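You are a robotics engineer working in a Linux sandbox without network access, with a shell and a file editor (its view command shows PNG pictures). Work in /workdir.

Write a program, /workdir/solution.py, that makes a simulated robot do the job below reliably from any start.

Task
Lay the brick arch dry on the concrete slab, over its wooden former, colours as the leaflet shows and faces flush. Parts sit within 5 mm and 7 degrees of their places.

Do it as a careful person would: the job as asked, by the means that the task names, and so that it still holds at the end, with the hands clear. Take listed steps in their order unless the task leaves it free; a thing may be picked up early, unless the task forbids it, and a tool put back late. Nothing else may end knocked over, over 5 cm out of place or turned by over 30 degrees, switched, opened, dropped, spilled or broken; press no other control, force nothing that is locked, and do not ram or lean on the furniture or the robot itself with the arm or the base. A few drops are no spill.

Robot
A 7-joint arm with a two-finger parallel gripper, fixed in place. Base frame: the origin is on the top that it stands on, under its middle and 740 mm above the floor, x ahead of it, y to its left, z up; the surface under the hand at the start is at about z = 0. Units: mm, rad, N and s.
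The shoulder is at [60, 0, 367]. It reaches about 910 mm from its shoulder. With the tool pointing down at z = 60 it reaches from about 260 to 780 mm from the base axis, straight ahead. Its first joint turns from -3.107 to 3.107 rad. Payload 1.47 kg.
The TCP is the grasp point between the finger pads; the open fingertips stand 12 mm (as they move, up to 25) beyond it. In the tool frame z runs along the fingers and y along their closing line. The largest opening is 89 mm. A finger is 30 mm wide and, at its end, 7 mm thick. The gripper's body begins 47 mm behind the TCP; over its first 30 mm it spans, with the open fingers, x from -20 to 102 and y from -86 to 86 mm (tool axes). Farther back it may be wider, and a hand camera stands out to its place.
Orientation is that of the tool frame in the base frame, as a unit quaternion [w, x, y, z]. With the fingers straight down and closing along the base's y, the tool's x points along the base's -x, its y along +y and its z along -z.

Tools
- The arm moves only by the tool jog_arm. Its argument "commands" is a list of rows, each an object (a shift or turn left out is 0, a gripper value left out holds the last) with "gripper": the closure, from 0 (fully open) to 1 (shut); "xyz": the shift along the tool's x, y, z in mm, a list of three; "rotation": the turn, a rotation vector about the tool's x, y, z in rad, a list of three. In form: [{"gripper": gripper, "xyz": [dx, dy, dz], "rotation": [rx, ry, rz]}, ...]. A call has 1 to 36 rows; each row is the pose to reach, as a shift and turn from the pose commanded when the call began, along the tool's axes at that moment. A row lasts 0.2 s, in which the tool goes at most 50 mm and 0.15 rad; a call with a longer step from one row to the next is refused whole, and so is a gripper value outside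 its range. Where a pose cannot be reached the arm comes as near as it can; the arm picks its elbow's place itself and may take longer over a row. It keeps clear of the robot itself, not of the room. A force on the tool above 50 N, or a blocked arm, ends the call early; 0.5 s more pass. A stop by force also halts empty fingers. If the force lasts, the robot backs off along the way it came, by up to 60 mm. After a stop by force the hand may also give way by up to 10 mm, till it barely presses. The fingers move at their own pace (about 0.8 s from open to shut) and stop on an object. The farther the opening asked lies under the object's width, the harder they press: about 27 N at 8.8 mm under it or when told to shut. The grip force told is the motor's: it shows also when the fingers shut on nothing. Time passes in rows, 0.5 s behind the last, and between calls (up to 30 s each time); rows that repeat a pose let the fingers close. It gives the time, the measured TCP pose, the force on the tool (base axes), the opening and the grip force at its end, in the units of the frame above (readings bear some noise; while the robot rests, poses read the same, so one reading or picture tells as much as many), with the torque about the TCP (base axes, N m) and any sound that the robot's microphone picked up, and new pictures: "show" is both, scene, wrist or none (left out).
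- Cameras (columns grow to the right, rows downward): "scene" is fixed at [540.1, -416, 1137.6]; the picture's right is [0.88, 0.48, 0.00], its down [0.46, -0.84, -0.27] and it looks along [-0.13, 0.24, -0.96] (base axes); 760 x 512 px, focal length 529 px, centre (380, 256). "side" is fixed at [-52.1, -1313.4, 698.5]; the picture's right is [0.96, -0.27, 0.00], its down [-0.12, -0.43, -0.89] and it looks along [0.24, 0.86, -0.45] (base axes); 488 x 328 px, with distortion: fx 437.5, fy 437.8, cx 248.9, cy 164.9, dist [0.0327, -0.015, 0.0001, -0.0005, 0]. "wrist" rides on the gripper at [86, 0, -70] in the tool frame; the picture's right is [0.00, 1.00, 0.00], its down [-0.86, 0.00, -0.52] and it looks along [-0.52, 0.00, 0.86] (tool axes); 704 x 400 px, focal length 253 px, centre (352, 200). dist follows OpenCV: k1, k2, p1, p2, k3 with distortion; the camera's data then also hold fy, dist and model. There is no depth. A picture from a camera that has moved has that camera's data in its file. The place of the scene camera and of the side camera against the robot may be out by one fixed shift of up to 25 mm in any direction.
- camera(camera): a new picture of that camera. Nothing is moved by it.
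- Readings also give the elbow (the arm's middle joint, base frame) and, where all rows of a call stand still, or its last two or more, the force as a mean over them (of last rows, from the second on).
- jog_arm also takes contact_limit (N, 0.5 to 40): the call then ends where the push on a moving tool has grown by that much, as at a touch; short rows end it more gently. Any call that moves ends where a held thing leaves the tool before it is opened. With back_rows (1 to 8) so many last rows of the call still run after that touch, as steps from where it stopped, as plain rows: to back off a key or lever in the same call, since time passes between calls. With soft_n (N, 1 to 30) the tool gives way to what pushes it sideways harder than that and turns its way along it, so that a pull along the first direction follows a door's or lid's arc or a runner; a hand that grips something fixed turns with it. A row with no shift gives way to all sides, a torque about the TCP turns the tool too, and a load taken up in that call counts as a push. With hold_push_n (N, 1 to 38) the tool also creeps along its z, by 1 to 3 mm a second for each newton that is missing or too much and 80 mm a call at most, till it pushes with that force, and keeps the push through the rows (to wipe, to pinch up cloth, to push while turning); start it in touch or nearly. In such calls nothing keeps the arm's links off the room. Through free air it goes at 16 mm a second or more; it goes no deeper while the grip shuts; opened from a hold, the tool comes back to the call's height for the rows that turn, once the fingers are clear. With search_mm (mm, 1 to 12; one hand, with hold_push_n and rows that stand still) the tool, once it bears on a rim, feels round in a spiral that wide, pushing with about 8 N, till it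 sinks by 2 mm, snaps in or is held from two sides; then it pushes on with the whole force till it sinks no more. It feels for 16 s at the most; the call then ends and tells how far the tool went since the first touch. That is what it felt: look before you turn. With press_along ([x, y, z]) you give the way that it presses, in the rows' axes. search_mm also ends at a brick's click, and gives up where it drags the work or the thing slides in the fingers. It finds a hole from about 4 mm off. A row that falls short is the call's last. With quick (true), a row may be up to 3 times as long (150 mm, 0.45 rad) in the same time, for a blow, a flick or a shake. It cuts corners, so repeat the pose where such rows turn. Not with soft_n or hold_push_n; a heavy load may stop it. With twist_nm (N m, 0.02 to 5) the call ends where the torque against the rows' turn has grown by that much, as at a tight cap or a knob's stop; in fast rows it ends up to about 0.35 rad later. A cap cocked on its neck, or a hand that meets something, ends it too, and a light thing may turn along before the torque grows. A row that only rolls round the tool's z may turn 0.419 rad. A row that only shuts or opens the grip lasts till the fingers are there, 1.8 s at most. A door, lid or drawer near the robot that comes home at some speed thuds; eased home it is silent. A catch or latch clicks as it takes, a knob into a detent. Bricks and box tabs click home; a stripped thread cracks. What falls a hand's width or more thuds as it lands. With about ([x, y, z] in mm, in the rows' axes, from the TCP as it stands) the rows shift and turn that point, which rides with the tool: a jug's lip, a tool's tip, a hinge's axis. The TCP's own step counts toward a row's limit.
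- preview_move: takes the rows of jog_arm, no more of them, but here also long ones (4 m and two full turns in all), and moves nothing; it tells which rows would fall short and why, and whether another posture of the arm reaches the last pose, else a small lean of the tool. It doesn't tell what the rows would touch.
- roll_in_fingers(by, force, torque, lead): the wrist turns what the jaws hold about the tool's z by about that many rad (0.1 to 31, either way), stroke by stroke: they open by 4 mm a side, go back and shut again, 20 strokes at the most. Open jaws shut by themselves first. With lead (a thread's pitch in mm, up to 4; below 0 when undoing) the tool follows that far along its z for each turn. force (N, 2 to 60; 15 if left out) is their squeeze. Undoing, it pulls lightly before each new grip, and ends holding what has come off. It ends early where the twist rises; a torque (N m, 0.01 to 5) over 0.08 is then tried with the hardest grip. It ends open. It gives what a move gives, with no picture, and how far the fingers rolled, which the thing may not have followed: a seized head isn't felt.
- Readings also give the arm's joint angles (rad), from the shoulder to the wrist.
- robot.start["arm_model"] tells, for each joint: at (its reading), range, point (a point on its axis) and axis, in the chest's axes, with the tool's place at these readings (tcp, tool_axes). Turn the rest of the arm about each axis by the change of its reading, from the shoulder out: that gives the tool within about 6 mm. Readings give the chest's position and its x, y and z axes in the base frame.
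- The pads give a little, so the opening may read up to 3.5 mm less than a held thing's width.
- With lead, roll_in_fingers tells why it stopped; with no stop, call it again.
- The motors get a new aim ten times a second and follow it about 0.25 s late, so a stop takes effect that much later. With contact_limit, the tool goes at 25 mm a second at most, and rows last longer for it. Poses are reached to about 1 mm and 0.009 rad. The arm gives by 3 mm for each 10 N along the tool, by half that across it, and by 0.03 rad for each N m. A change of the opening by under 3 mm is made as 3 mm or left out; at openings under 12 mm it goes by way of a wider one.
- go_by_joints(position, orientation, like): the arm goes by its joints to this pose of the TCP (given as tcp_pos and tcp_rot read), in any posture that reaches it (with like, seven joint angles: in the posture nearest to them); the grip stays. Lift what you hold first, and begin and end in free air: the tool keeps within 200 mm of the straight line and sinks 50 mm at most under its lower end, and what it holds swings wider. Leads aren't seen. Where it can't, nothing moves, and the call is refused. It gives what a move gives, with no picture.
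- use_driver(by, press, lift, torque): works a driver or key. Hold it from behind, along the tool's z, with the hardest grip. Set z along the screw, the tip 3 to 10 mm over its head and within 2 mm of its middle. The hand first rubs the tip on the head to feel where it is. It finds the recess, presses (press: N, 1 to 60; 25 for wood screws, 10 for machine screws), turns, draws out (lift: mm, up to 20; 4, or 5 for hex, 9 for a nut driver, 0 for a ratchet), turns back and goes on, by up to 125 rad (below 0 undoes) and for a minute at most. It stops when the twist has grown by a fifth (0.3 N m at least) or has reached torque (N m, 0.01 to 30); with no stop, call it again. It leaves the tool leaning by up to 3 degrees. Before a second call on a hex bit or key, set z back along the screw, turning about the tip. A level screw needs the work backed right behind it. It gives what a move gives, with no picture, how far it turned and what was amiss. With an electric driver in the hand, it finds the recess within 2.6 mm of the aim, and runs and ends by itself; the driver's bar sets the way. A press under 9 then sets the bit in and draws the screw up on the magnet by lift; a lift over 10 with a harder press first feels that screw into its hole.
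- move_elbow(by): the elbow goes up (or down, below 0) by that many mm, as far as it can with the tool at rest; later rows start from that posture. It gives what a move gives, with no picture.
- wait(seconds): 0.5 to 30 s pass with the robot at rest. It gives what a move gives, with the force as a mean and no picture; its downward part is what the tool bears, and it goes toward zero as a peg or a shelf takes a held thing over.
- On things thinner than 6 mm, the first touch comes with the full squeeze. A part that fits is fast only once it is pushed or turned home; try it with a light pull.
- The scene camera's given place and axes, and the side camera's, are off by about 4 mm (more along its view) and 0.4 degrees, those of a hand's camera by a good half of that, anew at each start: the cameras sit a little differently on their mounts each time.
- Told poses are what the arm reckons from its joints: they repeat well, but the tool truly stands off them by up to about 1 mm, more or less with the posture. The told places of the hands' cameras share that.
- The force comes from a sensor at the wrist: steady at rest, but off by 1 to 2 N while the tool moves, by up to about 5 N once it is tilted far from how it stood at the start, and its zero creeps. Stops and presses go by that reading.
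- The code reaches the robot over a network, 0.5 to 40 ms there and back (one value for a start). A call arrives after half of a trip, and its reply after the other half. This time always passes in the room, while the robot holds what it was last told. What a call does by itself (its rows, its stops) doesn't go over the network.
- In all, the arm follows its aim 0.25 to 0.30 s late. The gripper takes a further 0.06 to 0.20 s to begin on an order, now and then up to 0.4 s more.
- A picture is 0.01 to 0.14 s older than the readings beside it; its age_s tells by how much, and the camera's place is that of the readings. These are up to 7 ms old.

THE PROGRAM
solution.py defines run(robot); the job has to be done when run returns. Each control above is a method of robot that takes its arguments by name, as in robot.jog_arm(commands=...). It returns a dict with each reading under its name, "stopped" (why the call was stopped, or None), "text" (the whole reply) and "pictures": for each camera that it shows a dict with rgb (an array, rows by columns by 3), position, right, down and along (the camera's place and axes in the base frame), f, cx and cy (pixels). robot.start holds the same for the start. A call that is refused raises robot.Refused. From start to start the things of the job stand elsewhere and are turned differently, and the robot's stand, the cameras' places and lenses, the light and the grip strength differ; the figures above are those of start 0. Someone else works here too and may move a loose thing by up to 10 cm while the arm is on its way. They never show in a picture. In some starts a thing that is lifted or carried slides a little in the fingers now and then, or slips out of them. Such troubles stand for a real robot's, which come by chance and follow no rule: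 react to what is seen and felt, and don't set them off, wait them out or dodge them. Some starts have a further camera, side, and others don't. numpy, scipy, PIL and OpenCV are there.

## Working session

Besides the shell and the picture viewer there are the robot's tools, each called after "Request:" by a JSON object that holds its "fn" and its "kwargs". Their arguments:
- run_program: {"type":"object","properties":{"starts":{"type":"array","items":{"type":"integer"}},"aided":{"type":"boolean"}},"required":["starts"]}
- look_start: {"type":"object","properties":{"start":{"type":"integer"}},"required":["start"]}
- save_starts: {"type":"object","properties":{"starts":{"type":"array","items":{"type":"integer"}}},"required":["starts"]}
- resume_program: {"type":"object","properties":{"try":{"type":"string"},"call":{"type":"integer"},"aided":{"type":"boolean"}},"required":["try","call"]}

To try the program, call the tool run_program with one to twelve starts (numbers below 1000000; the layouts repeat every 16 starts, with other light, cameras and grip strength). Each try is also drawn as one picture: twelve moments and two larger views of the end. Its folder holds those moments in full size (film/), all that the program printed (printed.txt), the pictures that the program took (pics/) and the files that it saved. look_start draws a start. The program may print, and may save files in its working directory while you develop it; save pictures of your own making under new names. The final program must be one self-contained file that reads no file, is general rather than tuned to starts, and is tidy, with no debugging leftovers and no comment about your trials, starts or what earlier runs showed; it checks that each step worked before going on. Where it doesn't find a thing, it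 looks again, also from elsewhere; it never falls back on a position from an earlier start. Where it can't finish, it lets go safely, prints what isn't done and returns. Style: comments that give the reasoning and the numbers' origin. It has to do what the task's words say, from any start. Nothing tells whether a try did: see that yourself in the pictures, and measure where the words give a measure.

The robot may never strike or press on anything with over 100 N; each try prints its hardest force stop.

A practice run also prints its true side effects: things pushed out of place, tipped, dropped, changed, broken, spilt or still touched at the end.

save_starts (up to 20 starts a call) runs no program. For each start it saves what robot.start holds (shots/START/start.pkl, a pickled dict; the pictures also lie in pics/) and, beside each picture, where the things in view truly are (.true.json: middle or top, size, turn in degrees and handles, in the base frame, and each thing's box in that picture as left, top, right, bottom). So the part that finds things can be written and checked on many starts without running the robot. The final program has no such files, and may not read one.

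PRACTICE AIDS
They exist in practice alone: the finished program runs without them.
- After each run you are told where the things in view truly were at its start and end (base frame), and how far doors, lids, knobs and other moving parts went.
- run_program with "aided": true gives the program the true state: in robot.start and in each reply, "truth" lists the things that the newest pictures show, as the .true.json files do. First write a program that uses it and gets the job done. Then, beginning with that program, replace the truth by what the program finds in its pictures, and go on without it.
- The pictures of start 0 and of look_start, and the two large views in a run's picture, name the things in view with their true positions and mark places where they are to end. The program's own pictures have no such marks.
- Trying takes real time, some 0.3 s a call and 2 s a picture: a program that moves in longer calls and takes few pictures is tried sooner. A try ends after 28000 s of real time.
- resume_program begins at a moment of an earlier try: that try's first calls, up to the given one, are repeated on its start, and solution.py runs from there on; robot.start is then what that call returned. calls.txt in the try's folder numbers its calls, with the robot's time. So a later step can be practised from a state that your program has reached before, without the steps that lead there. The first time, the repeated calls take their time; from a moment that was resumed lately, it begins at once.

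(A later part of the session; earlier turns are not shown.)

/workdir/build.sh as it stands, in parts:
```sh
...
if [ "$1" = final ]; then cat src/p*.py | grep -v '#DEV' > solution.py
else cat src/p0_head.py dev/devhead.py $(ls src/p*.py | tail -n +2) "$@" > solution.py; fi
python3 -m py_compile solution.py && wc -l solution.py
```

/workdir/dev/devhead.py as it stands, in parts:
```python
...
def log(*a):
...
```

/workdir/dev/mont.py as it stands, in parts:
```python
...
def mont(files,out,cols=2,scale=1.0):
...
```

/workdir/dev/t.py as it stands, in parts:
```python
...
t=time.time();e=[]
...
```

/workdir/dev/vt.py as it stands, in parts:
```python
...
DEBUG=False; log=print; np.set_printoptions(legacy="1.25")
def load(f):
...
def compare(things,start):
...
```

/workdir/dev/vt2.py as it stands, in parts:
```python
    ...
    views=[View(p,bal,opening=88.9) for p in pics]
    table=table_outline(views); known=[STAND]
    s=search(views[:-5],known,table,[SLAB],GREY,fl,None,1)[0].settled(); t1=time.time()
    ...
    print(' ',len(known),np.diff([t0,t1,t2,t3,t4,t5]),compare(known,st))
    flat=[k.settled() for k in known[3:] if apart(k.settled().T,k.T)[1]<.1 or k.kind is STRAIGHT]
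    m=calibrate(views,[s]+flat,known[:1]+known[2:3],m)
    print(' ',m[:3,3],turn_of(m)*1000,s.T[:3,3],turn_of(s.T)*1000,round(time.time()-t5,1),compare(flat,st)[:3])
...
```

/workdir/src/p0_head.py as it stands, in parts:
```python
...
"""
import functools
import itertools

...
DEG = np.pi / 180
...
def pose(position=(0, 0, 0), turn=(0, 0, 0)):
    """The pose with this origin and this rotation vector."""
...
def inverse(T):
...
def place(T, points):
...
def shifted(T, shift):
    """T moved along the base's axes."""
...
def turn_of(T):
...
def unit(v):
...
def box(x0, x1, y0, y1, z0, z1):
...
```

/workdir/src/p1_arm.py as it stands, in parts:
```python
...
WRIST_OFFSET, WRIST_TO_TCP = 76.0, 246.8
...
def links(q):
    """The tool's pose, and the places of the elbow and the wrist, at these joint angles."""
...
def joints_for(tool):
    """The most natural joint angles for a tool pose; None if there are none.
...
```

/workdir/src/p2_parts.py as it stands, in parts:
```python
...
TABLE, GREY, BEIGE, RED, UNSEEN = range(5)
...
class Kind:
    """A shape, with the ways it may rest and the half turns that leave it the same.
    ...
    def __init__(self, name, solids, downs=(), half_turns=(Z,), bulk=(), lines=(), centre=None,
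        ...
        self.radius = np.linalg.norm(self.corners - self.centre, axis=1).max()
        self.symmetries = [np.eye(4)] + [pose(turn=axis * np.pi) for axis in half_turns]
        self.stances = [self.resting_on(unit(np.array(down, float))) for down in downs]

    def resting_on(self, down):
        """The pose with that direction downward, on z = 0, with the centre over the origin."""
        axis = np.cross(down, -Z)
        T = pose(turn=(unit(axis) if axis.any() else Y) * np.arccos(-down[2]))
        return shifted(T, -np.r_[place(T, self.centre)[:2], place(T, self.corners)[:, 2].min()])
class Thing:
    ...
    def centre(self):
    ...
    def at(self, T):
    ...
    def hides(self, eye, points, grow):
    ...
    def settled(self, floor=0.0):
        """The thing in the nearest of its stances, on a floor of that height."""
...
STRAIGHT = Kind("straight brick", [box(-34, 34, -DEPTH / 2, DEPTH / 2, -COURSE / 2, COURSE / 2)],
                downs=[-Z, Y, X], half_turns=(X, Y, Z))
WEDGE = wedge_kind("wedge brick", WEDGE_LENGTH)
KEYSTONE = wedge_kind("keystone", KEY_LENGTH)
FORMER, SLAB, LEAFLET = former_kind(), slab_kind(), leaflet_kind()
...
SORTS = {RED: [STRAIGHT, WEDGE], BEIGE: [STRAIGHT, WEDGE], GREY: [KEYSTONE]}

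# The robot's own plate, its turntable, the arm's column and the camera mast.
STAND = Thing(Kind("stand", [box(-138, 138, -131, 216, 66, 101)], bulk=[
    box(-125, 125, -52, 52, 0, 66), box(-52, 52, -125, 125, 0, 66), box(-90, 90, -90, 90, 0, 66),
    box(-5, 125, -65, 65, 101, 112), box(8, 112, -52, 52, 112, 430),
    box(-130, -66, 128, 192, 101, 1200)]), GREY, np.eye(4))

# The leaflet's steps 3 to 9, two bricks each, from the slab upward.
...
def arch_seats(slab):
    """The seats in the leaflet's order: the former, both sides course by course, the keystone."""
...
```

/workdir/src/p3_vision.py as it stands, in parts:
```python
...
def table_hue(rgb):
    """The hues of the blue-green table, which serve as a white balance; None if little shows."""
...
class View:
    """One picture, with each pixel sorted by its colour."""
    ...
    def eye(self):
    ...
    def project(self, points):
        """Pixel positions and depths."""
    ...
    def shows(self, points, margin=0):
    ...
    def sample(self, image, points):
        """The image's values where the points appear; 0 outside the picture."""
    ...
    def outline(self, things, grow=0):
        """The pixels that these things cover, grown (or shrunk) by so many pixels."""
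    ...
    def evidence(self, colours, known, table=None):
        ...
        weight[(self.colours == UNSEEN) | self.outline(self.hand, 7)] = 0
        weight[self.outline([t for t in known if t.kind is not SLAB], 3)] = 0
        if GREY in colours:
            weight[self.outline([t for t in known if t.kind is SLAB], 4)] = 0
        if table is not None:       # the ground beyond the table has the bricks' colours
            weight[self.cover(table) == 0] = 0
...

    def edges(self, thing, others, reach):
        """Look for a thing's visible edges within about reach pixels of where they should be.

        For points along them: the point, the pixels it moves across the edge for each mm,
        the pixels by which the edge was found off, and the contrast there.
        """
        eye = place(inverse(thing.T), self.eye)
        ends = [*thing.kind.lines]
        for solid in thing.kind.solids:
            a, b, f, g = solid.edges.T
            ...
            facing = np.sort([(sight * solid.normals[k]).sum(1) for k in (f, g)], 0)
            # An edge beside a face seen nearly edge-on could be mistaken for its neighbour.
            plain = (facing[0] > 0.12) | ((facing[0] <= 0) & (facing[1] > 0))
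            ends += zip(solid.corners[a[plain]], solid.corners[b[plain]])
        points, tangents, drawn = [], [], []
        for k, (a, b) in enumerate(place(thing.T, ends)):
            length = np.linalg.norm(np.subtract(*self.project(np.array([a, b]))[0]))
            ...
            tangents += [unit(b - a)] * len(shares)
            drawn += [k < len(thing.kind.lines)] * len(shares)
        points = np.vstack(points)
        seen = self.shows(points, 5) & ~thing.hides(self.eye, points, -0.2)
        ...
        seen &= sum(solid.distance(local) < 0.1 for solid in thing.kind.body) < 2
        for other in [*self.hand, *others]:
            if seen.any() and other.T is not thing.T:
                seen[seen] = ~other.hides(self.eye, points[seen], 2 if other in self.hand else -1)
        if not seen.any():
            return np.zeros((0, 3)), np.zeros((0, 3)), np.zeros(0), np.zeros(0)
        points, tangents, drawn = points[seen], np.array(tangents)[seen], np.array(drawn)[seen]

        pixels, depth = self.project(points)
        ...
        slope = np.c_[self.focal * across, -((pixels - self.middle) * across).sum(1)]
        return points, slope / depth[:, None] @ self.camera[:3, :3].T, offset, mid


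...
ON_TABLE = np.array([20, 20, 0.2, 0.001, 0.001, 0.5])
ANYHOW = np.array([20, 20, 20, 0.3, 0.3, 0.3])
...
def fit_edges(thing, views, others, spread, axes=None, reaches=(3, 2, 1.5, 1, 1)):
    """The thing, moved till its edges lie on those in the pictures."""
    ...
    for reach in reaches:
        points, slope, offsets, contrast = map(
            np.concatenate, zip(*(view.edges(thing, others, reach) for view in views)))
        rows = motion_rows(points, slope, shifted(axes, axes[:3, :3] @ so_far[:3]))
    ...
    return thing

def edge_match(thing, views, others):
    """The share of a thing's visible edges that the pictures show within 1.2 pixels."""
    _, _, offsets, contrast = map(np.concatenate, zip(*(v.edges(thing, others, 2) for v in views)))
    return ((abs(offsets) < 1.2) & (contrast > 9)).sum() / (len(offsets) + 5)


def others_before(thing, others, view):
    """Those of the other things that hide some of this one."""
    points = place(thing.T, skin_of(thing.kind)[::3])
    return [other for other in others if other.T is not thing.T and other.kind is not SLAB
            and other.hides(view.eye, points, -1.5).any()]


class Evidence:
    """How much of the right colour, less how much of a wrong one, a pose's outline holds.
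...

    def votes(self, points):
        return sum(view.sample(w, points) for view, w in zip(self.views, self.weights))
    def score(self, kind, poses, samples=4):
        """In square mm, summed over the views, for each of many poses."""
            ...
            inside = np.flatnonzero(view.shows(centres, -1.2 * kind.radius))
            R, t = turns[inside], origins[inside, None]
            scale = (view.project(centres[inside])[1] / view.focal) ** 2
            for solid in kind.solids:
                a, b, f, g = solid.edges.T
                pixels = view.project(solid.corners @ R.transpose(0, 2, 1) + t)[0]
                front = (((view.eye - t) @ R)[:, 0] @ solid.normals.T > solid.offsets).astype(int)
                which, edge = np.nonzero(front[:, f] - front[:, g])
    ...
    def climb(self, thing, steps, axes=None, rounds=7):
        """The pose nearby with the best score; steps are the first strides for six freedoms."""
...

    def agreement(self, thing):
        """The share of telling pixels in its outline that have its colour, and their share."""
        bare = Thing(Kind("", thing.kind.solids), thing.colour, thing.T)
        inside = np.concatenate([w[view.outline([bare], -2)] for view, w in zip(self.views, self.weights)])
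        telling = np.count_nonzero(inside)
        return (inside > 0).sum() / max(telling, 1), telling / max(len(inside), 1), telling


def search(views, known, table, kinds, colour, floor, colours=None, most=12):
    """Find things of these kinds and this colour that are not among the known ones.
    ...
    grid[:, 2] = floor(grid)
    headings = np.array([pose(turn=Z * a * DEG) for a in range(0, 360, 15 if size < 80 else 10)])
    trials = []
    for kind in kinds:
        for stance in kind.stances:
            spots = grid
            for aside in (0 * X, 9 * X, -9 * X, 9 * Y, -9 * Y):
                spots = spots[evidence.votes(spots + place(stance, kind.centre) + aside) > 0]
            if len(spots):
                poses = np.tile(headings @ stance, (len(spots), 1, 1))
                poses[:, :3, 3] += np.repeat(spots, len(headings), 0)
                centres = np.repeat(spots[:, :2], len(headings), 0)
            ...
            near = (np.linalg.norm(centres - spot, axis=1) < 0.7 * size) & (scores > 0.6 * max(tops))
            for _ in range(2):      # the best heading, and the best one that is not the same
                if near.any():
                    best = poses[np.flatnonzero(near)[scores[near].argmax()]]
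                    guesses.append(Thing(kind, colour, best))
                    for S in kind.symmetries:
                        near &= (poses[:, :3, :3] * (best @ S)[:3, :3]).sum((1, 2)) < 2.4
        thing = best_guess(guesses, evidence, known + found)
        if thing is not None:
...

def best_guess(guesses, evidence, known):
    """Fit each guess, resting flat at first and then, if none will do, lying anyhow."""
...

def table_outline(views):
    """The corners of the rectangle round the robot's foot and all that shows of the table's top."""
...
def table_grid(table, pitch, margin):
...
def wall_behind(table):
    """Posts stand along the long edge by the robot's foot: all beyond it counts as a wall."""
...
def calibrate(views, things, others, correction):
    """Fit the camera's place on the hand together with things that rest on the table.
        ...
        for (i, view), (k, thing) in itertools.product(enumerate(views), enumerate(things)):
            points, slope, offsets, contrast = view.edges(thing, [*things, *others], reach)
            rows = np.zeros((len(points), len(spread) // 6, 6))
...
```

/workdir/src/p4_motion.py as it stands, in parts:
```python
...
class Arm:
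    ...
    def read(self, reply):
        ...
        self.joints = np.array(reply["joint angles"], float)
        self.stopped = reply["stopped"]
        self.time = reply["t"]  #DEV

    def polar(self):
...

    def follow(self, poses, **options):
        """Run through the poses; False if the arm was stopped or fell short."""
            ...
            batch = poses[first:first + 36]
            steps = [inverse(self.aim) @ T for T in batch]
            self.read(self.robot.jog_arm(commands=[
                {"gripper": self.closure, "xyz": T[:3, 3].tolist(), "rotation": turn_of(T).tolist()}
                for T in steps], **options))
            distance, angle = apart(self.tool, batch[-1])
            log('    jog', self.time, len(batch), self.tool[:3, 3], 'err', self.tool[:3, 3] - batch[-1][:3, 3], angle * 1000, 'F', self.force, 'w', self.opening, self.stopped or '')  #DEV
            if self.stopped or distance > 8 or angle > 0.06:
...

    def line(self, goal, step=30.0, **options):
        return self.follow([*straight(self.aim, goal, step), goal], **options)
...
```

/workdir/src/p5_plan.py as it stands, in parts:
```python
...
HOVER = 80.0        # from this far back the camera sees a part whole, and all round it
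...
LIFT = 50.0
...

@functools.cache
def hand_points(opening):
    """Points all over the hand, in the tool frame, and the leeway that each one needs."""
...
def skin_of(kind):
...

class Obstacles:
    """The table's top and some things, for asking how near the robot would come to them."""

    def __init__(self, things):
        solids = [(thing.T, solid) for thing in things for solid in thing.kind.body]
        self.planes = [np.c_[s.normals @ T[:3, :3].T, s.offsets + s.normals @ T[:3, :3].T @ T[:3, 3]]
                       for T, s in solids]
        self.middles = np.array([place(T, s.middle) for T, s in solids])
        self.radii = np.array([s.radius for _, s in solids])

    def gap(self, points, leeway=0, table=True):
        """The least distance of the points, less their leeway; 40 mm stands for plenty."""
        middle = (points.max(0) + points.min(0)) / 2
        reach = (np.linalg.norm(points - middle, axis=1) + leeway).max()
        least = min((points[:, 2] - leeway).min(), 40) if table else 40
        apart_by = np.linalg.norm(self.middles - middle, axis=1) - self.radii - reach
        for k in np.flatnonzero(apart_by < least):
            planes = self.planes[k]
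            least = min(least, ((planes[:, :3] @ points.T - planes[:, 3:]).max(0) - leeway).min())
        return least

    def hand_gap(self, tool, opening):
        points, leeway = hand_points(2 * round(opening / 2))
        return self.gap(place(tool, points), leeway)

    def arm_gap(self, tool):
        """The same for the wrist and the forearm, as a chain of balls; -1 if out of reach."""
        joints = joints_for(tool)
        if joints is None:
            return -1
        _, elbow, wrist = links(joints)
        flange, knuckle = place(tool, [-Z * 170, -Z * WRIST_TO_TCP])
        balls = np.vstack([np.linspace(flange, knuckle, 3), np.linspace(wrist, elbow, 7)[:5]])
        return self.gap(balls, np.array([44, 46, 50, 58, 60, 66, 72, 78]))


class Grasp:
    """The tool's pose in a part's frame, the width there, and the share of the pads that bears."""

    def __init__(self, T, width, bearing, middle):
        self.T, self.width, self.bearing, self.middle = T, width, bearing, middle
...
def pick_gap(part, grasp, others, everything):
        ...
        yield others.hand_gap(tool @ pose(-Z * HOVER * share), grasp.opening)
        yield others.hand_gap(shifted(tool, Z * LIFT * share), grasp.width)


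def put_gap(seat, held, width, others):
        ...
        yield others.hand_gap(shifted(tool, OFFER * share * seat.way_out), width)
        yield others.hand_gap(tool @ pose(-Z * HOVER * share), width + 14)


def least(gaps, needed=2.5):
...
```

View /workdir/runs/007_start0/film.png

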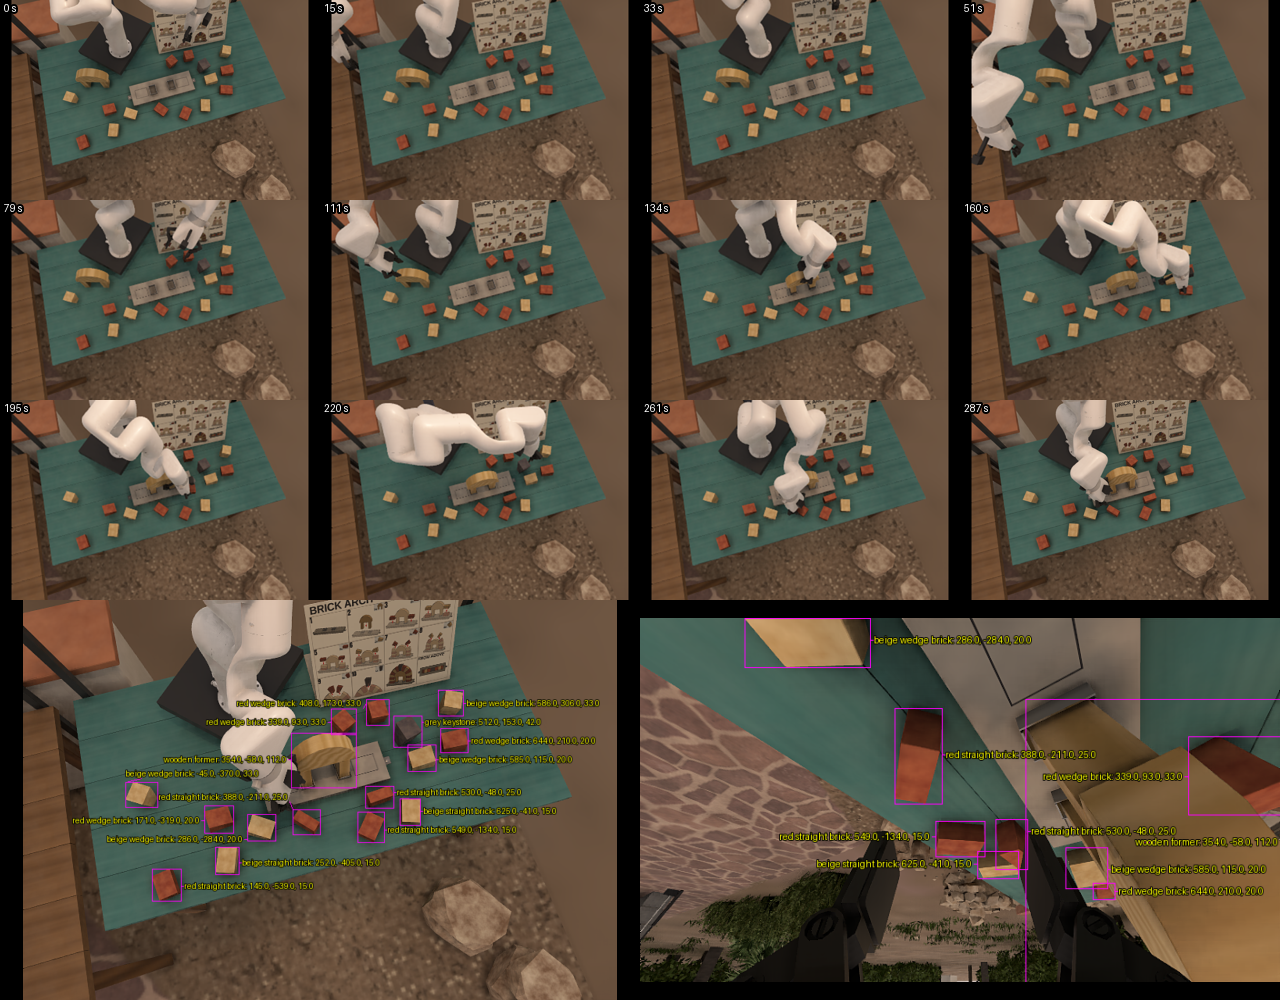

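```bash
cd /workdir && cat > dev/t5.py <<'EOF'
import sys; args=sys.argv[1:]; sys.argv=sys.argv[:1]
exec(open('/workdir/dev/vt.py').read().split("if __name__")[0])
for f in ('p4_motion','p5_plan'): exec(open(f'/workdir/src/{f}.py').read())
KINDS=[STRAIGHT,WEDGE,KEYSTONE,FORMER,SLAB,LEAFLET]
table,w=pickle.load(open('/workdir/runs/007_start0/world.pkl','rb'))
things=[STAND,wall_behind(table)]+[Thing(KINDS[k],c,T) for k,c,T in w]
slab=[t for t in things if t.kind is SLAB][0]; seats=arch_seats(slab.T)
things=[t for t in things if t.kind is not FORMER]+[seats[0]]
part=min(things,key=lambda t:np.linalg.norm(t.centre-[690,98,15]))
c,g,end=best_move(part,[seats[1]],things)
print(inverse(slab.T)@end.T@g.T)
things.remove(part); ob=Obstacles(things)
goal=offered(end)@g.T; load=part.at(inverse(g.T))
for z in range(0,220,20):
    T=shifted(goal,Z*z); print(z,round(ob.hand_gap(T,50),1),round(ob.arm_gap(T),1),round(ob.gap(place(T@load.T,skin_of(load.kind))),1))
EOF
python3 dev/t5.py
```

```text
[[  0.94   0.    -0.34 133.58]
 [ -0.    -1.     0.    -0.  ]
 [ -0.34   0.    -0.94  31.03]
 [  0.     0.     0.     1.  ]]
0 33.3 9.7 20.9
20 29.3 -2.5 11.3
40 32.8 1.4 8.6
60 36.2 -8.1 8.6
80 39.7 -6.2 12.1
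100 40 4.9 16.9
120 40 12.2 26.9
140 40 9.9 36.9
160 40 18.8 40
180 40 34.1 40
200 40 33.2 40
```

```bash
cd /workdir && cat >> dev/t5.py <<'EOF'
for z in (0,20,60,80):
    T=shifted(goal,Z*z); q=joints_for(T); print(q,links(q)[1:],[(t.kind.name,round(Obstacles([t]).arm_gap(T),1)) for t in things if Obstacles([t]).arm_gap(T)<30])
EOF
python3 dev/t5.py | tail -4
```

```text
[-2.24  0.3   1.27  2.93  0.3   0.2   1.09] (array([  36.9 , -110.02,  642.62]), array([ 179.95, -157.43,  325.44])) [('stand', 9.7)]
[ 0.53 -0.24 -1.47  2.94  0.38  0.3   1.06] (array([ 31.34, -76.97, 653.11]), array([ 181.62, -156.99,  345.98])) [('stand', -2.5)]
[-0.34 -0.27 -0.58  2.94  0.41  0.51  1.09] (array([ 15.38, -14.83, 660.93]), array([ 179.95, -157.43,  385.44])) [('stand', -8.1)]
[-0.57 -0.34 -0.36  2.93  0.41  0.61  1.11] (array([  6.61,  12.29, 659.58]), array([ 178.29, -157.92,  404.89])) [('stand', -6.2)]
```

```bash
cd /workdir && ls runs/007_start0/pics | grep png | tr '\n' ' ' | cut -c200-700; cat > dev/t6.py <<'EOF'
import sys; args=sys.argv[1:]; sys.argv=sys.argv[:1]
exec(open('/workdir/dev/vt.py').read().split("if __name__")[0])
fs=sorted(glob.glob('/workdir/runs/007_start0/pics/*wrist.png'))
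ims=[cv2.imread(fs[k]) for k in (17,18,20,21,22,23)]
from mont import mont
mont(ims,'/workdir/v/a.png',2)
EOF
cd dev; python3 t6.py
```

```text
wrist.png 050_wrist.png 054_wrist.png 059_wrist.png 063_wrist.png 066_wrist.png 075_wrist.png 078_wrist.png 080_wrist.png 088_wrist.png 093_wrist.png 099_wrist.png 102_wrist.png 104_wrist.png 113_wrist.png 118_wrist.png 121_wrist.png 124_wrist.png 128_wrist.png 131_wrist.png 135_wrist.png 142_wrist.png 144_wrist.png 146_wrist.png 154_wrist.png 
```

View /workdir/v/a.png

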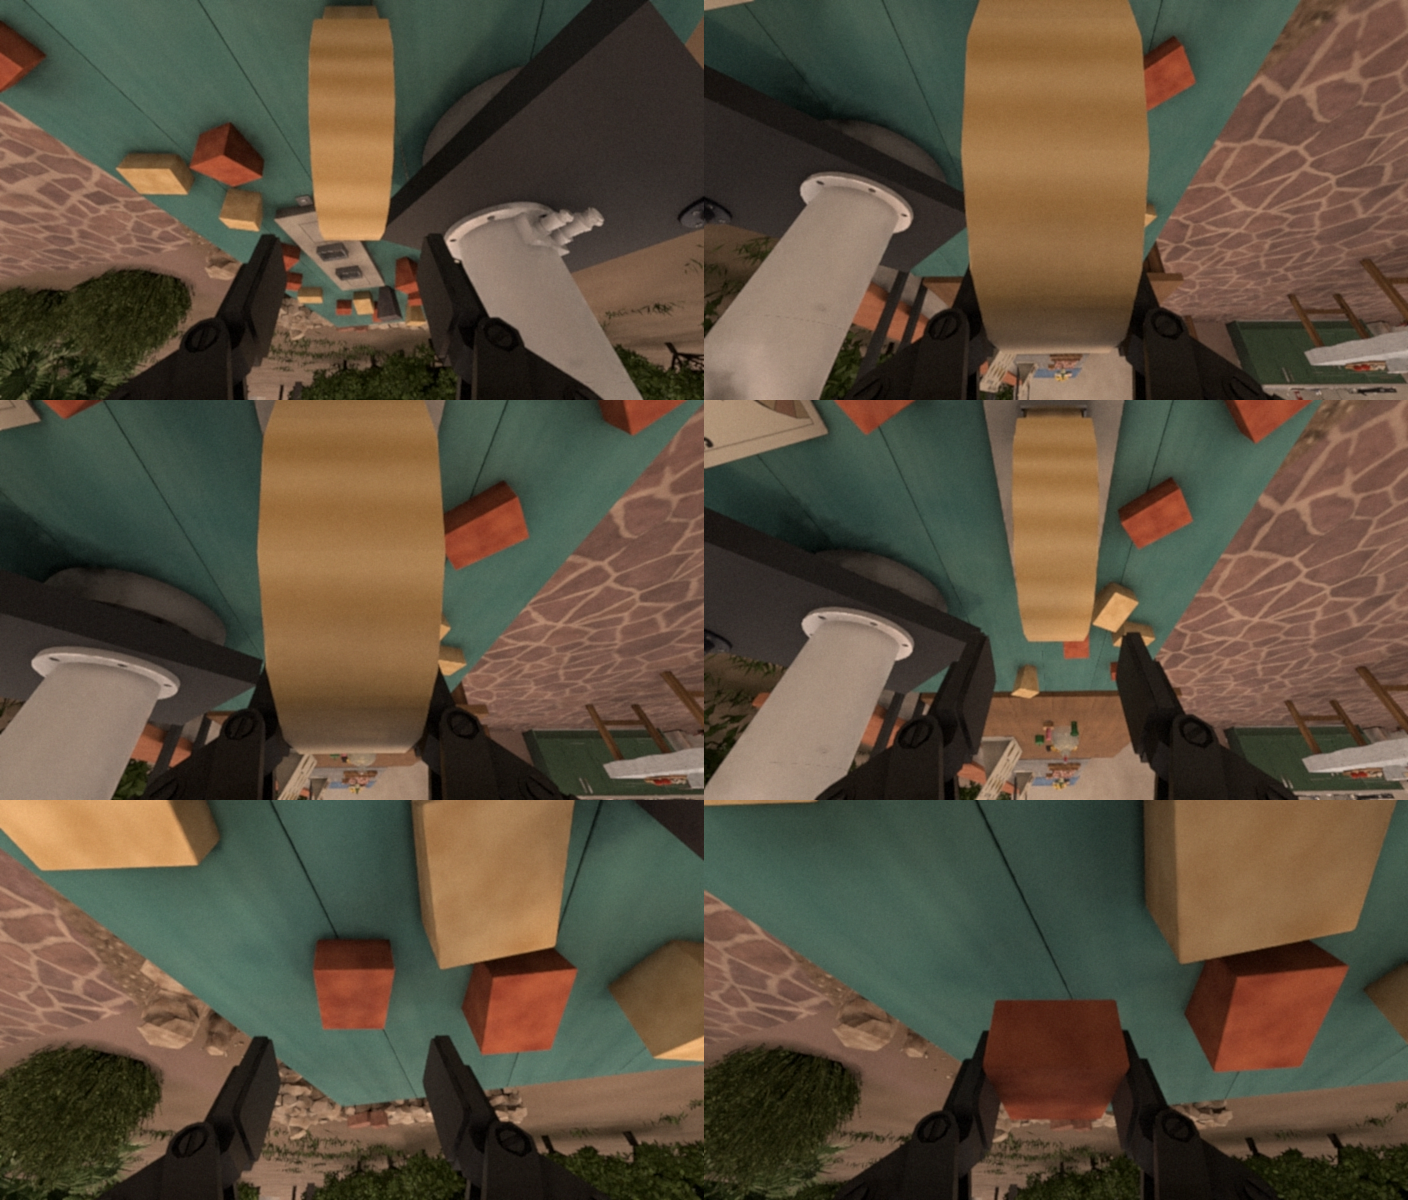

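```bash
cd /workdir
python3 - <<'EOF'
def sub(path, pairs):
    s=open(path).read()
    for a,b in pairs:
        assert s.count(a)==1,(path,a,s.count(a))
        s=s.replace(a,b)
    open(path,'w').write(s)
def between(path,a,b,new):
    s=open(path).read(); i=s.index(a); j=s.index(b,i) if b else len(s)
    open(path,'w').write(s[:i]+new+s[j:])
open('/workdir/dev/ed.py','w').write('''
def sub(path, pairs):
    path='/workdir/src/'+path
    s=open(path).read()
    for a,b in pairs:
        assert s.count(a)==1,(path,a,s.count(a))
        s=s.replace(a,b)
    open(path,'w').write(s)
def between(path,a,b,new):
    path='/workdir/src/'+path
    s=open(path).read(); i=s.index(a); j=s.index(b,i) if b else len(s)
    open(path,'w').write(s[:i]+new+s[j:])
''')
EOF
cd dev && python3 - <<'EOF'
from ed import *
sub('p2_parts.py',[('''# The robot's own plate, its turntable, the arm's column and the camera mast.
STAND = Thing(Kind("stand", [box(-138, 138, -131, 216, 66, 101)], bulk=[
    box(-125, 125, -52, 52, 0, 66), box(-52, 52, -125, 125, 0, 66), box(-90, 90, -90, 90, 0, 66),
    box(-5, 125, -65, 65, 101, 112), box(8, 112, -52, 52, 112, 430),
    box(-130, -66, 128, 192, 101, 1200)]), GREY, np.eye(4))
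''','''# The robot's own plate with its turntable, the flange and its plugs; its column and its mast.
STAND = Thing(Kind("stand", [box(-138, 138, -131, 216, 66, 101)], bulk=[
    box(-125, 125, -52, 52, 0, 66), box(-52, 52, -125, 125, 0, 66), box(-90, 90, -90, 90, 0, 66),
    box(-5, 125, -65, 65, 101, 112), box(-40, 10, -30, 30, 101, 150)]), GREY, np.eye(4))
COLUMN = Thing(Kind("column", [box(8, 112, -52, 52, 112, 430), box(-130, -66, 128, 192, 101, 1200)]),
               GREY, np.eye(4))
'''),
('''        self.stances = [self.resting_on(unit(np.array(down, float))) for down in downs]
''','''        self.stances = [self.resting_on(unit(np.array(down, float))) for down in downs]

    @functools.cached_property
    def skin(self):
        return np.vstack([solid.skin(10) for solid in self.solids])
''')])
sub('p3_vision.py',[("skin_of(thing.kind)[::3]","thing.kind.skin[::3]"),
('''        weight[self.outline([t for t in known if t.kind is not SLAB], 3)] = 0
        if GREY in colours:
            weight[self.outline([t for t in known if t.kind is SLAB], 4)] = 0
''','''        weight[self.outline([t for t in known if t.colour in colours or t.kind is LEAFLET], 3)] = 0
        # A known thing of another colour may hide what is sought, or be hidden by it.
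        weight[self.outline([t for t in known if t.kind is not SLAB], 2) & (weight < 0)] = 0
'''),
('''        the pixels by which the edge was found off, and the contrast there.
''','''        the pixels by which the edge was found off, the contrast there, and whether the point
        is on the thing's outline.
'''),
('''        ends = [*thing.kind.lines]
''','''        ends, outer = [*thing.kind.lines], [False] * len(thing.kind.lines)
'''),
('''            # An edge beside a face seen nearly edge-on could be mistaken for its neighbour.
            plain = (facing[0] > 0.12) | ((facing[0] <= 0) & (facing[1] > 0))
            ends += zip(solid.corners[a[plain]], solid.corners[b[plain]])
        points, tangents, drawn = [], [], []
''','''            # A blunt edge does not show, and one beside a face that is seen nearly edge-on
            # could be mistaken for its neighbour.
            rim = (facing[0] <= 0) & (facing[1] > 0)
            plain = rim | (facing[0] > 0.12) & ((solid.normals[f] * solid.normals[g]).sum(1) < 0.7)
            ends += zip(solid.corners[a[plain]], solid.corners[b[plain]])
            outer += list(rim[plain])
        points, tangents, which = [np.zeros((0, 3))], [], []
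'''),
('''            drawn += [k < len(thing.kind.lines)] * len(shares)
''','''            which += [k] * len(shares)
'''),
('''            return np.zeros((0, 3)), np.zeros((0, 3)), np.zeros(0), np.zeros(0)
        points, tangents, drawn = points[seen], np.array(tangents)[seen], np.array(drawn)[seen]
''','''            return np.zeros((0, 3)), np.zeros((0, 3)), np.zeros(0), np.zeros(0), np.zeros(0, bool)
        points, tangents, which = points[seen], np.array(tangents)[seen], np.array(which)[seen]
        drawn = which < len(thing.kind.lines)
'''),
('''        return points, slope / depth[:, None] @ self.camera[:3, :3].T, offset, mid
''','''        slope = slope / depth[:, None] @ self.camera[:3, :3].T
        return points, slope, offset, mid, np.array(outer)[which]
'''),
('''        points, slope, offsets, contrast = map(
''','''        points, slope, offsets, contrast, _ = map(
'''),
('''            points, slope, offsets, contrast = view.edges(thing, [*things''','''            points, slope, offsets, contrast, _ = view.edges(thing, [*things'''),
])
between('p3_vision.py','def edge_match','def others_before','''def edge_match(thing, views, others):
    """The share of a thing's visible edges that the pictures show within 1.3 pixels.

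    An inner edge between two faces that are lit alike does not show, so it counts little.
    """
    _, _, offsets, contrast, outer = map(
        np.concatenate, zip(*(view.edges(thing, others, 2) for view in views)))
    found = (abs(offsets) < 1.3) & (contrast > 8)
    return found.sum() / (np.where(found | outer, 1, 0.4).sum() + 5)


''')
between('p3_vision.py','''    def agreement(self, thing):''','def search(','''    def agreement(self, thing):
        """The share of the telling pixels within its outline that have its colour."""
        bare = Thing(Kind("", thing.kind.solids), thing.colour, thing.T)
        inside = np.concatenate([weight[view.outline([bare], -2)]
                                 for view, weight in zip(self.views, self.weights)])
        return (inside > 0).sum() / (np.count_nonzero(inside) + 10)


''')
between('p3_vision.py','def best_guess','def table_outline','''def search_anyhow(views, known, table, kinds, colour, near):
    """Find one thing that leans or lies on something else, within 300 mm of a point.

    Its place is where most pictures have its colour to spare; there all turns are tried.
    """
    evidence = Evidence(views, [colour], known, table)
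    size = kinds[0].radius
    grid = table_grid(table, 12, 0)
    grid = grid[np.linalg.norm((grid - near)[:, :2], axis=1) < 300]
    grid = (grid + np.arange(15, 320, 12)[:, None, None] * Z).reshape(-1, 3)
    grid = grid[evidence.votes(grid) > 1]
    grid = grid[np.min([thing.distance(grid) for thing in known], 0) > 8]
    votes = sum(evidence.votes(grid + 9 * aside) for aside in (X, -X, Y, -Y, Z, -Z))
    turns = Rotation.random(1200, random_state=0).as_matrix()
    for _ in range(3):
        if votes.max(initial=0) < 10:
            break
        spot = grid[votes.argmax()]
        close = np.linalg.norm(grid - spot, axis=1) < size
        spot = grid[close & (votes > 0.75 * votes.max())].mean(0)
        votes[close] = 0
        guesses = []
        for kind in kinds:
            poses = np.tile(np.eye(4), (len(turns), 1, 1))
            poses[:, :3, :3], poses[:, :3, 3] = turns, spot - turns @ kind.centre
            guesses += [Thing(kind, colour, poses[k])
                        for k in np.argsort(-evidence.score(kind, poses))[:10]]
        thing = best_guess(guesses, evidence, known, ANYHOW)
        if thing:
            return [thing]
    return []


def best_guess(guesses, evidence, known, spread):
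    """The guess that fits best, once moved within the spread; None if even that fits badly."""
    size = guesses[0].kind.radius
    views = [view for view in evidence.views if view.shows(guesses[0].centre, -size / 2)]
    steps = np.array([4, 4, 4, 5 / size, 5 / size, 5 / size]) * (spread > ON_TABLE / 2) * (
        [1, 1, 0, 0, 0, 1] if spread is ON_TABLE else 1)
    guesses = [evidence.climb(guess, steps) for guess in guesses]
    scores = np.array([evidence.score(guess.kind, guess.T[None], 12)[0] for guess in guesses])
    best = (0, 0, None)
    for k in np.argsort(-scores)[:6]:
        if views and scores[k] > 0.8 * scores.max():
            fitted = fit_edges(guesses[k], views, known, spread)
            match = edge_match(fitted, views, known)
            merit = match * evidence.score(fitted.kind, fitted.T[None], 12)[0]
            if merit > best[0] and not overlaps(fitted, known):
                best = (merit, match, fitted)
    _, match, thing = best
    if DEBUG: log('guess', thing and (thing.kind.name, thing.colour, thing.centre.round(), thing.T[2, :3].round(2), evidence.agreement(thing).round(2)), round(match, 2), spread is ANYHOW)  #DEV
    return thing if match > LEAST_MATCH.get(guesses[0].kind, 0.68) and evidence.agreement(thing) > 0.85 else None


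def overlaps(thing, others):
    """Whether a thing would reach well into the table or into one of the others."""
    points = place(thing.T, thing.kind.skin)
    return points[:, 2].min() < -5 or any(other.distance(points).min() < -7 for other in others
                                          if other.kind is not LEAFLET)


''')
sub('p3_vision.py',[("thing = best_guess(guesses, evidence, known + found)","thing = best_guess(guesses, evidence, known + found, ON_TABLE)"),
("* (spread > ON_TABLE / 2) * (\n        [1, 1, 0, 0, 0, 1] if spread is ON_TABLE else 1)","* (spread >= ANYHOW)"),
('''class Evidence:''','''# The slab is sought before the camera's mount is known, the leaflet only as an obstacle.
LEAST_MATCH = {SLAB: 0.5, LEAFLET: 0.3, FORMER: 0.5}


class Evidence:''')])

between('p5_plan.py','@functools.cache\ndef skin_of','class Grasp','''class Obstacles:
    """The table's top and some things, for asking how near the robot would come to them."""

    def __init__(self, things):
        solids = [(thing, solid) for thing in things for solid in thing.kind.body]
        normals = [solid.normals @ thing.T[:3, :3].T for thing, solid in solids]
        self.planes = [(n, (solid.offsets + n @ thing.T[:3, 3])[:, None])
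                       for n, (thing, solid) in zip(normals, solids)]
        self.middles = np.array([place(thing.T, solid.middle) for thing, solid in solids])
        self.radii = np.array([solid.radius for _, solid in solids])
        self.own = np.array([thing is COLUMN for thing, _ in solids])

    def gap(self, points, leeway=0, skip=False):
        """The least distance of the points, less their leeway; 40 mm stands for plenty."""
        middle = (points.max(0) + points.min(0)) / 2
        reach = (np.linalg.norm(points - middle, axis=1) + leeway).max()
        least = min((points[:, 2] - leeway).min(), 40)
        apart_by = np.linalg.norm(self.middles - middle, axis=1) - self.radii - reach
        for k in np.flatnonzero((apart_by < least) > skip):
            normals, offsets = self.planes[k]
            beyond = normals @ points.T - offsets
            distance = beyond.max(0)
            if len(normals) == 6 and distance.min() > 0:    # faces about square to each other
                distance = np.sqrt((beyond.clip(0) ** 2).sum(0))
            least = min(least, (distance - leeway).min())
        return least

    def hand_gap(self, tool, opening):
        points, leeway = hand_points(2 * round(opening / 2))
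        return self.gap(place(tool, points), leeway)

    def arm_gap(self, tool):
        """The same for the wrist and the forearm, as a chain of balls; -1 if out of reach.

        The balls grow toward the elbow, whose place the arm picks itself. It also keeps clear
        of its own column by itself.
        """
        joints = joints_for(tool)
        if joints is None:
            return -1
        _, elbow, wrist = links(joints)
        flange, knuckle = place(tool, [-Z * 170, -Z * WRIST_TO_TCP])
        balls = np.vstack([np.linspace(flange, knuckle, 3), np.linspace(wrist, elbow, 7)[:5]])
        return self.gap(balls, np.array([44, 46, 52, 62, 66, 74, 82, 90]), self.own)


''')
sub('p5_plan.py',[("skin_of(load.kind)","load.kind.skin"),
('''        yield others.hand_gap(shifted(tool, Z * LIFT * share), grasp.width)
''','''        yield others.hand_gap(shifted(tool, Z * LIFT * share), grasp.width)
        yield others.hand_gap(shifted(hover, Z * 120 * share), grasp.opening)
'''),
('''        yield others.hand_gap(tool @ pose(-Z * HOVER * share), width + 14)
''','''        yield others.hand_gap(tool @ pose(-Z * HOVER * share), width + 14)
        yield others.hand_gap(shifted(offer, Z * 120 * share), width)
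'''),
])
sub('p4_motion.py',[('''        self.stopped = reply["stopped"]
''','''        self.stopped = reply["stopped"]
        self.elbow = np.array(reply["elbow"], float)
'''),
("'F', self.force, 'w', self.opening,","'F', self.force, 'w', self.opening, 'elb', None if joints_for(self.tool) is None else round(np.linalg.norm(links(joints_for(self.tool))[1] - self.elbow)),"),
('''    def line(self, goal''','''    def can_follow(self, poses):
        """Whether the arm's own control finds all these poses in reach, one after the other."""
        picks = np.linspace(0, len(poses) - 1, min(len(poses), 36)).round().astype(int)
        try:
            reply = self.robot.preview_move(commands=self.rows([poses[k] for k in picks]))
        except self.robot.Refused:      # too long a way for a preview; the moves are watched anyway
            return True
        if "short" in reply["text"]: log('  preview', self.joints, reply["text"][:400])  #DEV
        return "short" not in reply["text"]

    def line(self, goal'''),
('''            steps = [inverse(self.aim) @ T for T in batch]
            self.read(self.robot.jog_arm(commands=[
                {"gripper": self.closure, "xyz": T[:3, 3].tolist(), "rotation": turn_of(T).tolist()}
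                for T in steps], **options))
''','''            self.read(self.robot.jog_arm(commands=self.rows(batch), **options))
'''),
('''    def follow(self, poses''','''    def rows(self, poses):
        steps = [inverse(self.aim) @ T for T in poses]
        return [{"gripper": self.closure, "xyz": T[:3, 3].tolist(), "rotation": turn_of(T).tolist()}
                for T in steps]

    def follow(self, poses''')])
EOF
grep -o "stopped in row.*" /workdir/runs/007_start0/log.txt | sed 's/[0-9]\+/N/g' | sort | uniq -c
sed -i 's/known=\[STAND\]/known=[STAND,COLUMN]/; s/known\[3:\]/known[4:]/; s/known\[:1\]+known\[2:3\]/known[:2]+known[3:4]/' vt2.py; sed -i '/flat=\[k.settled/,+2d' vt2.py;  python3 vt2.py '006_start*' | cut -c1-400
```

```text
     12 stopped in row N: the force on the tool changed by as much as was asked; the commanded pose now lies on the row's line, as far along as the tool got
0 [0.53 0.01 3.41] [2.28 0.21 3.42] [364.37 -68.31  21.33] [    0.51    -0.94 -2357.06] 0.9
  20 [ 2.47  0.49  2.2   6.32 18.72] (15, array([ 0.23, -1.2 ,  0.25]), array([0.37, 0.43, 0.26]), [('red wedge brick', [171.0, -319.0, 20.0], 'red wedge brick', 8.5, 80, -1)])
13 [ 0.54 -0.11  0.34] [-0.71 -0.61 -0.47] [390.31 416.54  19.77] [  0.12   0.02 898.55] 0.52
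  18 [ 3.28  1.33  2.7   5.25 41.56] (14, array([-0.15, -0.33,  0.1 ]), array([0.9 , 1.98, 0.3 ]), [('beige wedge brick', [641.0, 94.0, 20.0], 'red wedge brick', 124.0, 0, 35), ('grey keystone', [775.0, 198.0, 42.0], 'grey keystone', 4.6, 0, -2), ('red straight brick', [762.0, 407.0, 15.0], 'red wedge brick', 93.9, 80, -64)])
4 [ 2.4   0.46 -0.94] [-0.61  1.54  2.05] [436.03   3.81  20.94] [  0.83  -1.4  784.53] 0.94
  20 [ 2.02  0.52  2.14  4.87 17.46] (16, array([ 1.11,  0.21, -0.05]), array([0.84, 0.45, 0.83]), [('wooden former', [211.0, -198.0, 50.0], 'wooden former', 3.8, 73, -1)])
8 [-0.53  1.98  1.02] [-0.02  2.78 -1.25] [305.55 209.11  21.34] [   -0.57    -1.29 -1571.26] 0.93
  20 [ 3.04  0.44  1.68  2.71 13.72] (16, array([ 0.62, -0.64,  0.28]), array([0.35, 0.44, 0.21]), [])
```

```bash
cd /workdir/dev && cat > vt2.py <<'EOF'
import sys; args=sys.argv[1:]; sys.argv=sys.argv[:1]
exec(open('/workdir/dev/vt.py').read().split("if __name__")[0])
from mont import mont
fl=lambda p:0*p[:,0]
def one(run):
    global DEBUG
    t0=time.time(); st=int(run.split('start')[1])
    pics=[load(f) for f in sorted(glob.glob(run+'/pics/*wrist.png'))[1:]]
    if st==8: pics=pics[:7]+pics[14:]
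    bal=np.median([h for h in (table_hue(p['rgb']) for p in pics) if h],0)
    views=[View(p,bal,opening=88.9) for p in pics]
    table=table_outline(views); known=[STAND,COLUMN]
    known+=search(views[:-5],known,table,[LEAFLET],GREY,fl,[GREY,BEIGE,RED],1); t1=time.time()
    s=search(views[:-5],known,table,[SLAB],GREY,fl,None,1)[0].settled(); t2=time.time()
    m=calibrate(views,[s],known,np.eye(4))
    print(st,m[:3,3],turn_of(m)*1000,s.T[:3,3],turn_of(s.T)*1000,round(edge_match(s,views,known),2),known[2].centre)
    known.append(s); t3=time.time()
    DEBUG=len(args)>1
    known+=search(views,known,table,[FORMER],BEIGE,fl,None,1); t4=time.time()
    for c,n in ((RED,8),(BEIGE,6),(GREY,1)): known+=search(views,known,table,SORTS[c],c,fl,None,n)
    t5=time.time(); DEBUG=False
    print(' ',len(known),np.diff([t0,t1,t2,t3,t4,t5]),compare(known,st))
for run in sorted(glob.glob('/workdir/runs/'+args[0])): one(run)
EOF
sed -i 's/LEAST_MATCH = {SLAB: 0.5, LEAFLET: 0.3, FORMER: 0.5}/LEAST_MATCH = {SLAB: 0.55, LEAFLET: 0.1, FORMER: 0.55}/' ../src/p3_vision.py
python3 -m cProfile -s tottime vt2.py '006_start0' | head -22 | cut -c1-200
```

```text
0 [0.53 0.01 3.41] [2.28 0.21 3.42] [364.37 -68.31  21.33] [    0.51    -0.94 -2357.06] 0.9 [374.2  283.09  52.77]
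  20 [ 2.95  0.68  1.61  6.3  22.21] (15, array([ 0.23, -1.2 ,  0.25]), array([0.37, 0.43, 0.26]), [('red wedge brick', [171.0, -319.0, 20.0], 'red wedge brick', 8.5, 80, -1)])
         10039607 function calls (10024974 primitive calls) in 34.278 seconds

   Ordered by: internal time

   ncalls  tottime  percall  cumtime  percall filename:lineno(function)
     1538    9.050    0.006   14.487    0.009 <string>:236(score)
   200793    3.303    0.000    3.377    0.000 <string>:48(project)
   142014    2.937    0.000    4.424    0.000 <string>:84(hides)
   645660    2.796    0.000    2.796    0.000 {method 'reduce' of 'numpy.ufunc' objects}
     5852    2.480    0.000   13.906    0.002 <string>:96(edges)
    46512    1.344    0.000    1.344    0.000 _methods.py:98(_clip)
    14805    0.992    0.000    0.992    0.000 {remap}
      326    0.659    0.002    0.720    0.002 <string>:163(solve)
   165692    0.589    0.000    0.655    0.000 <string>:39(place)
      460    0.537    0.001    0.537    0.001 {method 'cumsum' of 'numpy.ndarray' objects}
   158123    0.477    0.000    0.477    0.000 {method 'astype' of 'numpy.ndarray' objects}
   127409    0.431    0.000    0.847    0.000 _linalg.py:2623(norm)
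      460    0.424    0.001    1.547    0.003 <string>:85(evidence)
    54953    0.418    0.000    0.605    0.000 function_base.py:26(linspace)
    39382    0.404    0.000    1.438    0.000 <string>:54(shows)
```

```bash
cd /workdir/dev && python3 - <<'EOF'
from ed import *
sub('p3_vision.py',[
('''        for other in [*self.hand, *others]:
            if seen.any() and other.T is not thing.T:
                seen[seen] = ~other.hides(self.eye, points[seen], 2 if other in self.hand else -1)
''','''        for other in [*self.hand, *self.in_line_with(thing, others)]:
            if seen.any():
                seen[seen] = ~other.hides(self.eye, points[seen], 2 if other in self.hand else -1)
'''),
('''    def edges(self, thing''','''    def in_line_with(self, thing, others):
        """Those of the others that are near enough to the line of sight to hide some of it."""
        sight = thing.centre - self.eye
        others = [other for other in others if other.T is not thing.T]
        centres = np.reshape([other.centre for other in others], (-1, 3)) - self.eye
        share = np.clip(centres @ sight / (sight @ sight), 0, 1)
        miss = np.linalg.norm(centres - share[:, None] * sight, axis=1) - share * thing.kind.radius
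        return [other for other, by in zip(others, miss) if by < other.kind.extent]

    def edges(self, thing'''),
('''            R, t = turns[inside], origins[inside, None]
''','''            if not len(inside):
                continue
            R, t = turns[inside], origins[inside, None]
'''),
('''                pixels = view.project(solid.corners @ R.transpose(0, 2, 1) + t)[0]
''','''                corners = (R.reshape(-1, 3) @ solid.corners.T).reshape(len(R), 3, -1)
                pixels = view.project(corners.transpose(0, 2, 1) + t)[0].astype(np.float32)
'''),
('''    return [other for other in others if other.T is not thing.T and other.kind is not SLAB
            and other.hides(view.eye, points, -1.5).any()]''','''    return [other for other in view.in_line_with(thing, others)
            if other.kind is not SLAB and other.hides(view.eye, points, -1.5).any()]'''),
('''    def votes(self, points):''','''    def about(self, thing, most=7):
        """The same evidence, from only those views that show most of the thing."""
        points = place(thing.T, thing.kind.skin[::5])
        worth = [abs(view.sample(weight, points)).mean() / np.linalg.norm(thing.centre - view.eye)
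                 for view, weight in zip(self.views, self.weights)]
        best = [k for k in np.argsort(worth)[-most:] if worth[k] > 0.15 * max(worth)]
        few = copy.copy(self)
        few.views, few.weights, few.sums = ([items[k] for k in best]
                                            for items in (self.views, self.weights, self.sums))
        return few

    def votes(self, points):'''),
('''    views = [view for view in evidence.views if view.shows(guesses[0].centre, -size / 2)]
''','''    evidence = evidence.about(guesses[0])
    views = evidence.views
'''),
('''            for _ in range(2):      # the best heading, and the best one that is not the same
                if near.any():
                    best = poses[np.flatnonzero(near)[scores[near].argmax()]]
                    guesses.append(Thing(kind, colour, best))
                    for S in kind.symmetries:
                        near &= (poses[:, :3, :3] * (best @ S)[:3, :3]).sum((1, 2)) < 2.4
''','''            poses, scores = poses[near], scores[near]
            while scores.any():     # the best pose for each heading that is truly another
                best = poses[scores.argmax()]
                guesses.append((scores.max(), Thing(kind, colour, best)))
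                for S in kind.symmetries:
                    scores[(poses[:, :3, :3] * (best @ S)[:3, :3]).sum((1, 2)) > 2.2] = 0
        guesses = [guess for _, guess in sorted(guesses, key=lambda pair: -pair[0])[:12]]
'''),
('''    headings = np.array([pose(turn=Z * a * DEG) for a in range(0, 360, 15 if size < 80 else 10)])
    trials = []
    for kind in kinds:
        for stance in kind.stances:
''','''    trials = []
    for kind in kinds:
        for stance in kind.stances:
            twofold = any(S[2, 2] < 1 != S[0, 0] for S in ()) or any(
                S[0, 0] < 0 and np.allclose((stance @ S)[2], stance[2]) or
                S[0, 0] > 0 > S[1, 1] and np.allclose((stance @ S)[2], stance[2]) for S in kind.symmetries)
            headings = np.array([pose(turn=Z * a * DEG)
                                 for a in range(0, 180 if twofold else 360, 15 if size < 80 else 10)])
'''),
])
between('p3_vision.py','            twofold = any(S[2, 2]','            headings =','''            twofold = any(np.allclose((stance @ S)[2], stance[2]) for S in kind.symmetries[1:])
''')
sub('p0_head.py',[("import functools\n","import copy\nimport functools\n")])
sub('p2_parts.py',[('''        self.symmetries = [np.eye(4)]''','''        self.extent = max(np.linalg.norm(s.corners - self.centre, axis=1).max() for s in self.body)
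        self.symmetries = [np.eye(4)]''')])
EOF
python3 vt2.py '006_start*' | cut -c1-300
```

```text
0 [0.53 0.01 3.41] [2.28 0.21 3.42] [364.37 -68.31  21.33] [    0.51    -0.94 -2357.06] 0.9 [375.54 282.16  50.62]
  20 [ 3.62  0.53  0.64  5.26 10.73] (16, array([ 0.23, -1.19,  0.22]), array([0.36, 0.4 , 0.25]), [])
13 [1.01 1.   1.29] [-1.85 -4.08  3.67] [434.33   3.26  21.48] [   -1.18     0.15 -2354.17] 0.86 [469.62 373.93  51.59]
  20 [3.34 0.49 0.82 4.38 9.86] (16, array([-0.74,  0.24,  0.33]), array([0.43, 0.77, 0.26]), [])
4 [ 2.4   0.46 -0.94] [-0.61  1.54  2.05] [436.03   3.81  20.94] [  0.83  -1.4  784.53] 0.94 [498.39 452.67  50.31]
  20 [ 2.57  0.56  0.57  5.32 10.45] (16, array([ 1.07,  0.2 , -0.06]), array([0.9 , 0.47, 0.84]), [('wooden former', [211.0, -198.0, 50.0], 'wooden former', 4.0, 73, -1)])
8 [-0.53  1.98  1.02] [-0.02  2.79 -1.25] [305.55 209.11  21.34] [   -0.57    -1.29 -1571.26] 0.93 [109.39 577.81  50.31]
  20 [2.02 0.37 0.34 3.06 9.76] (16, array([ 0.61, -0.64,  0.25]), array([0.34, 0.43, 0.21]), [])
```

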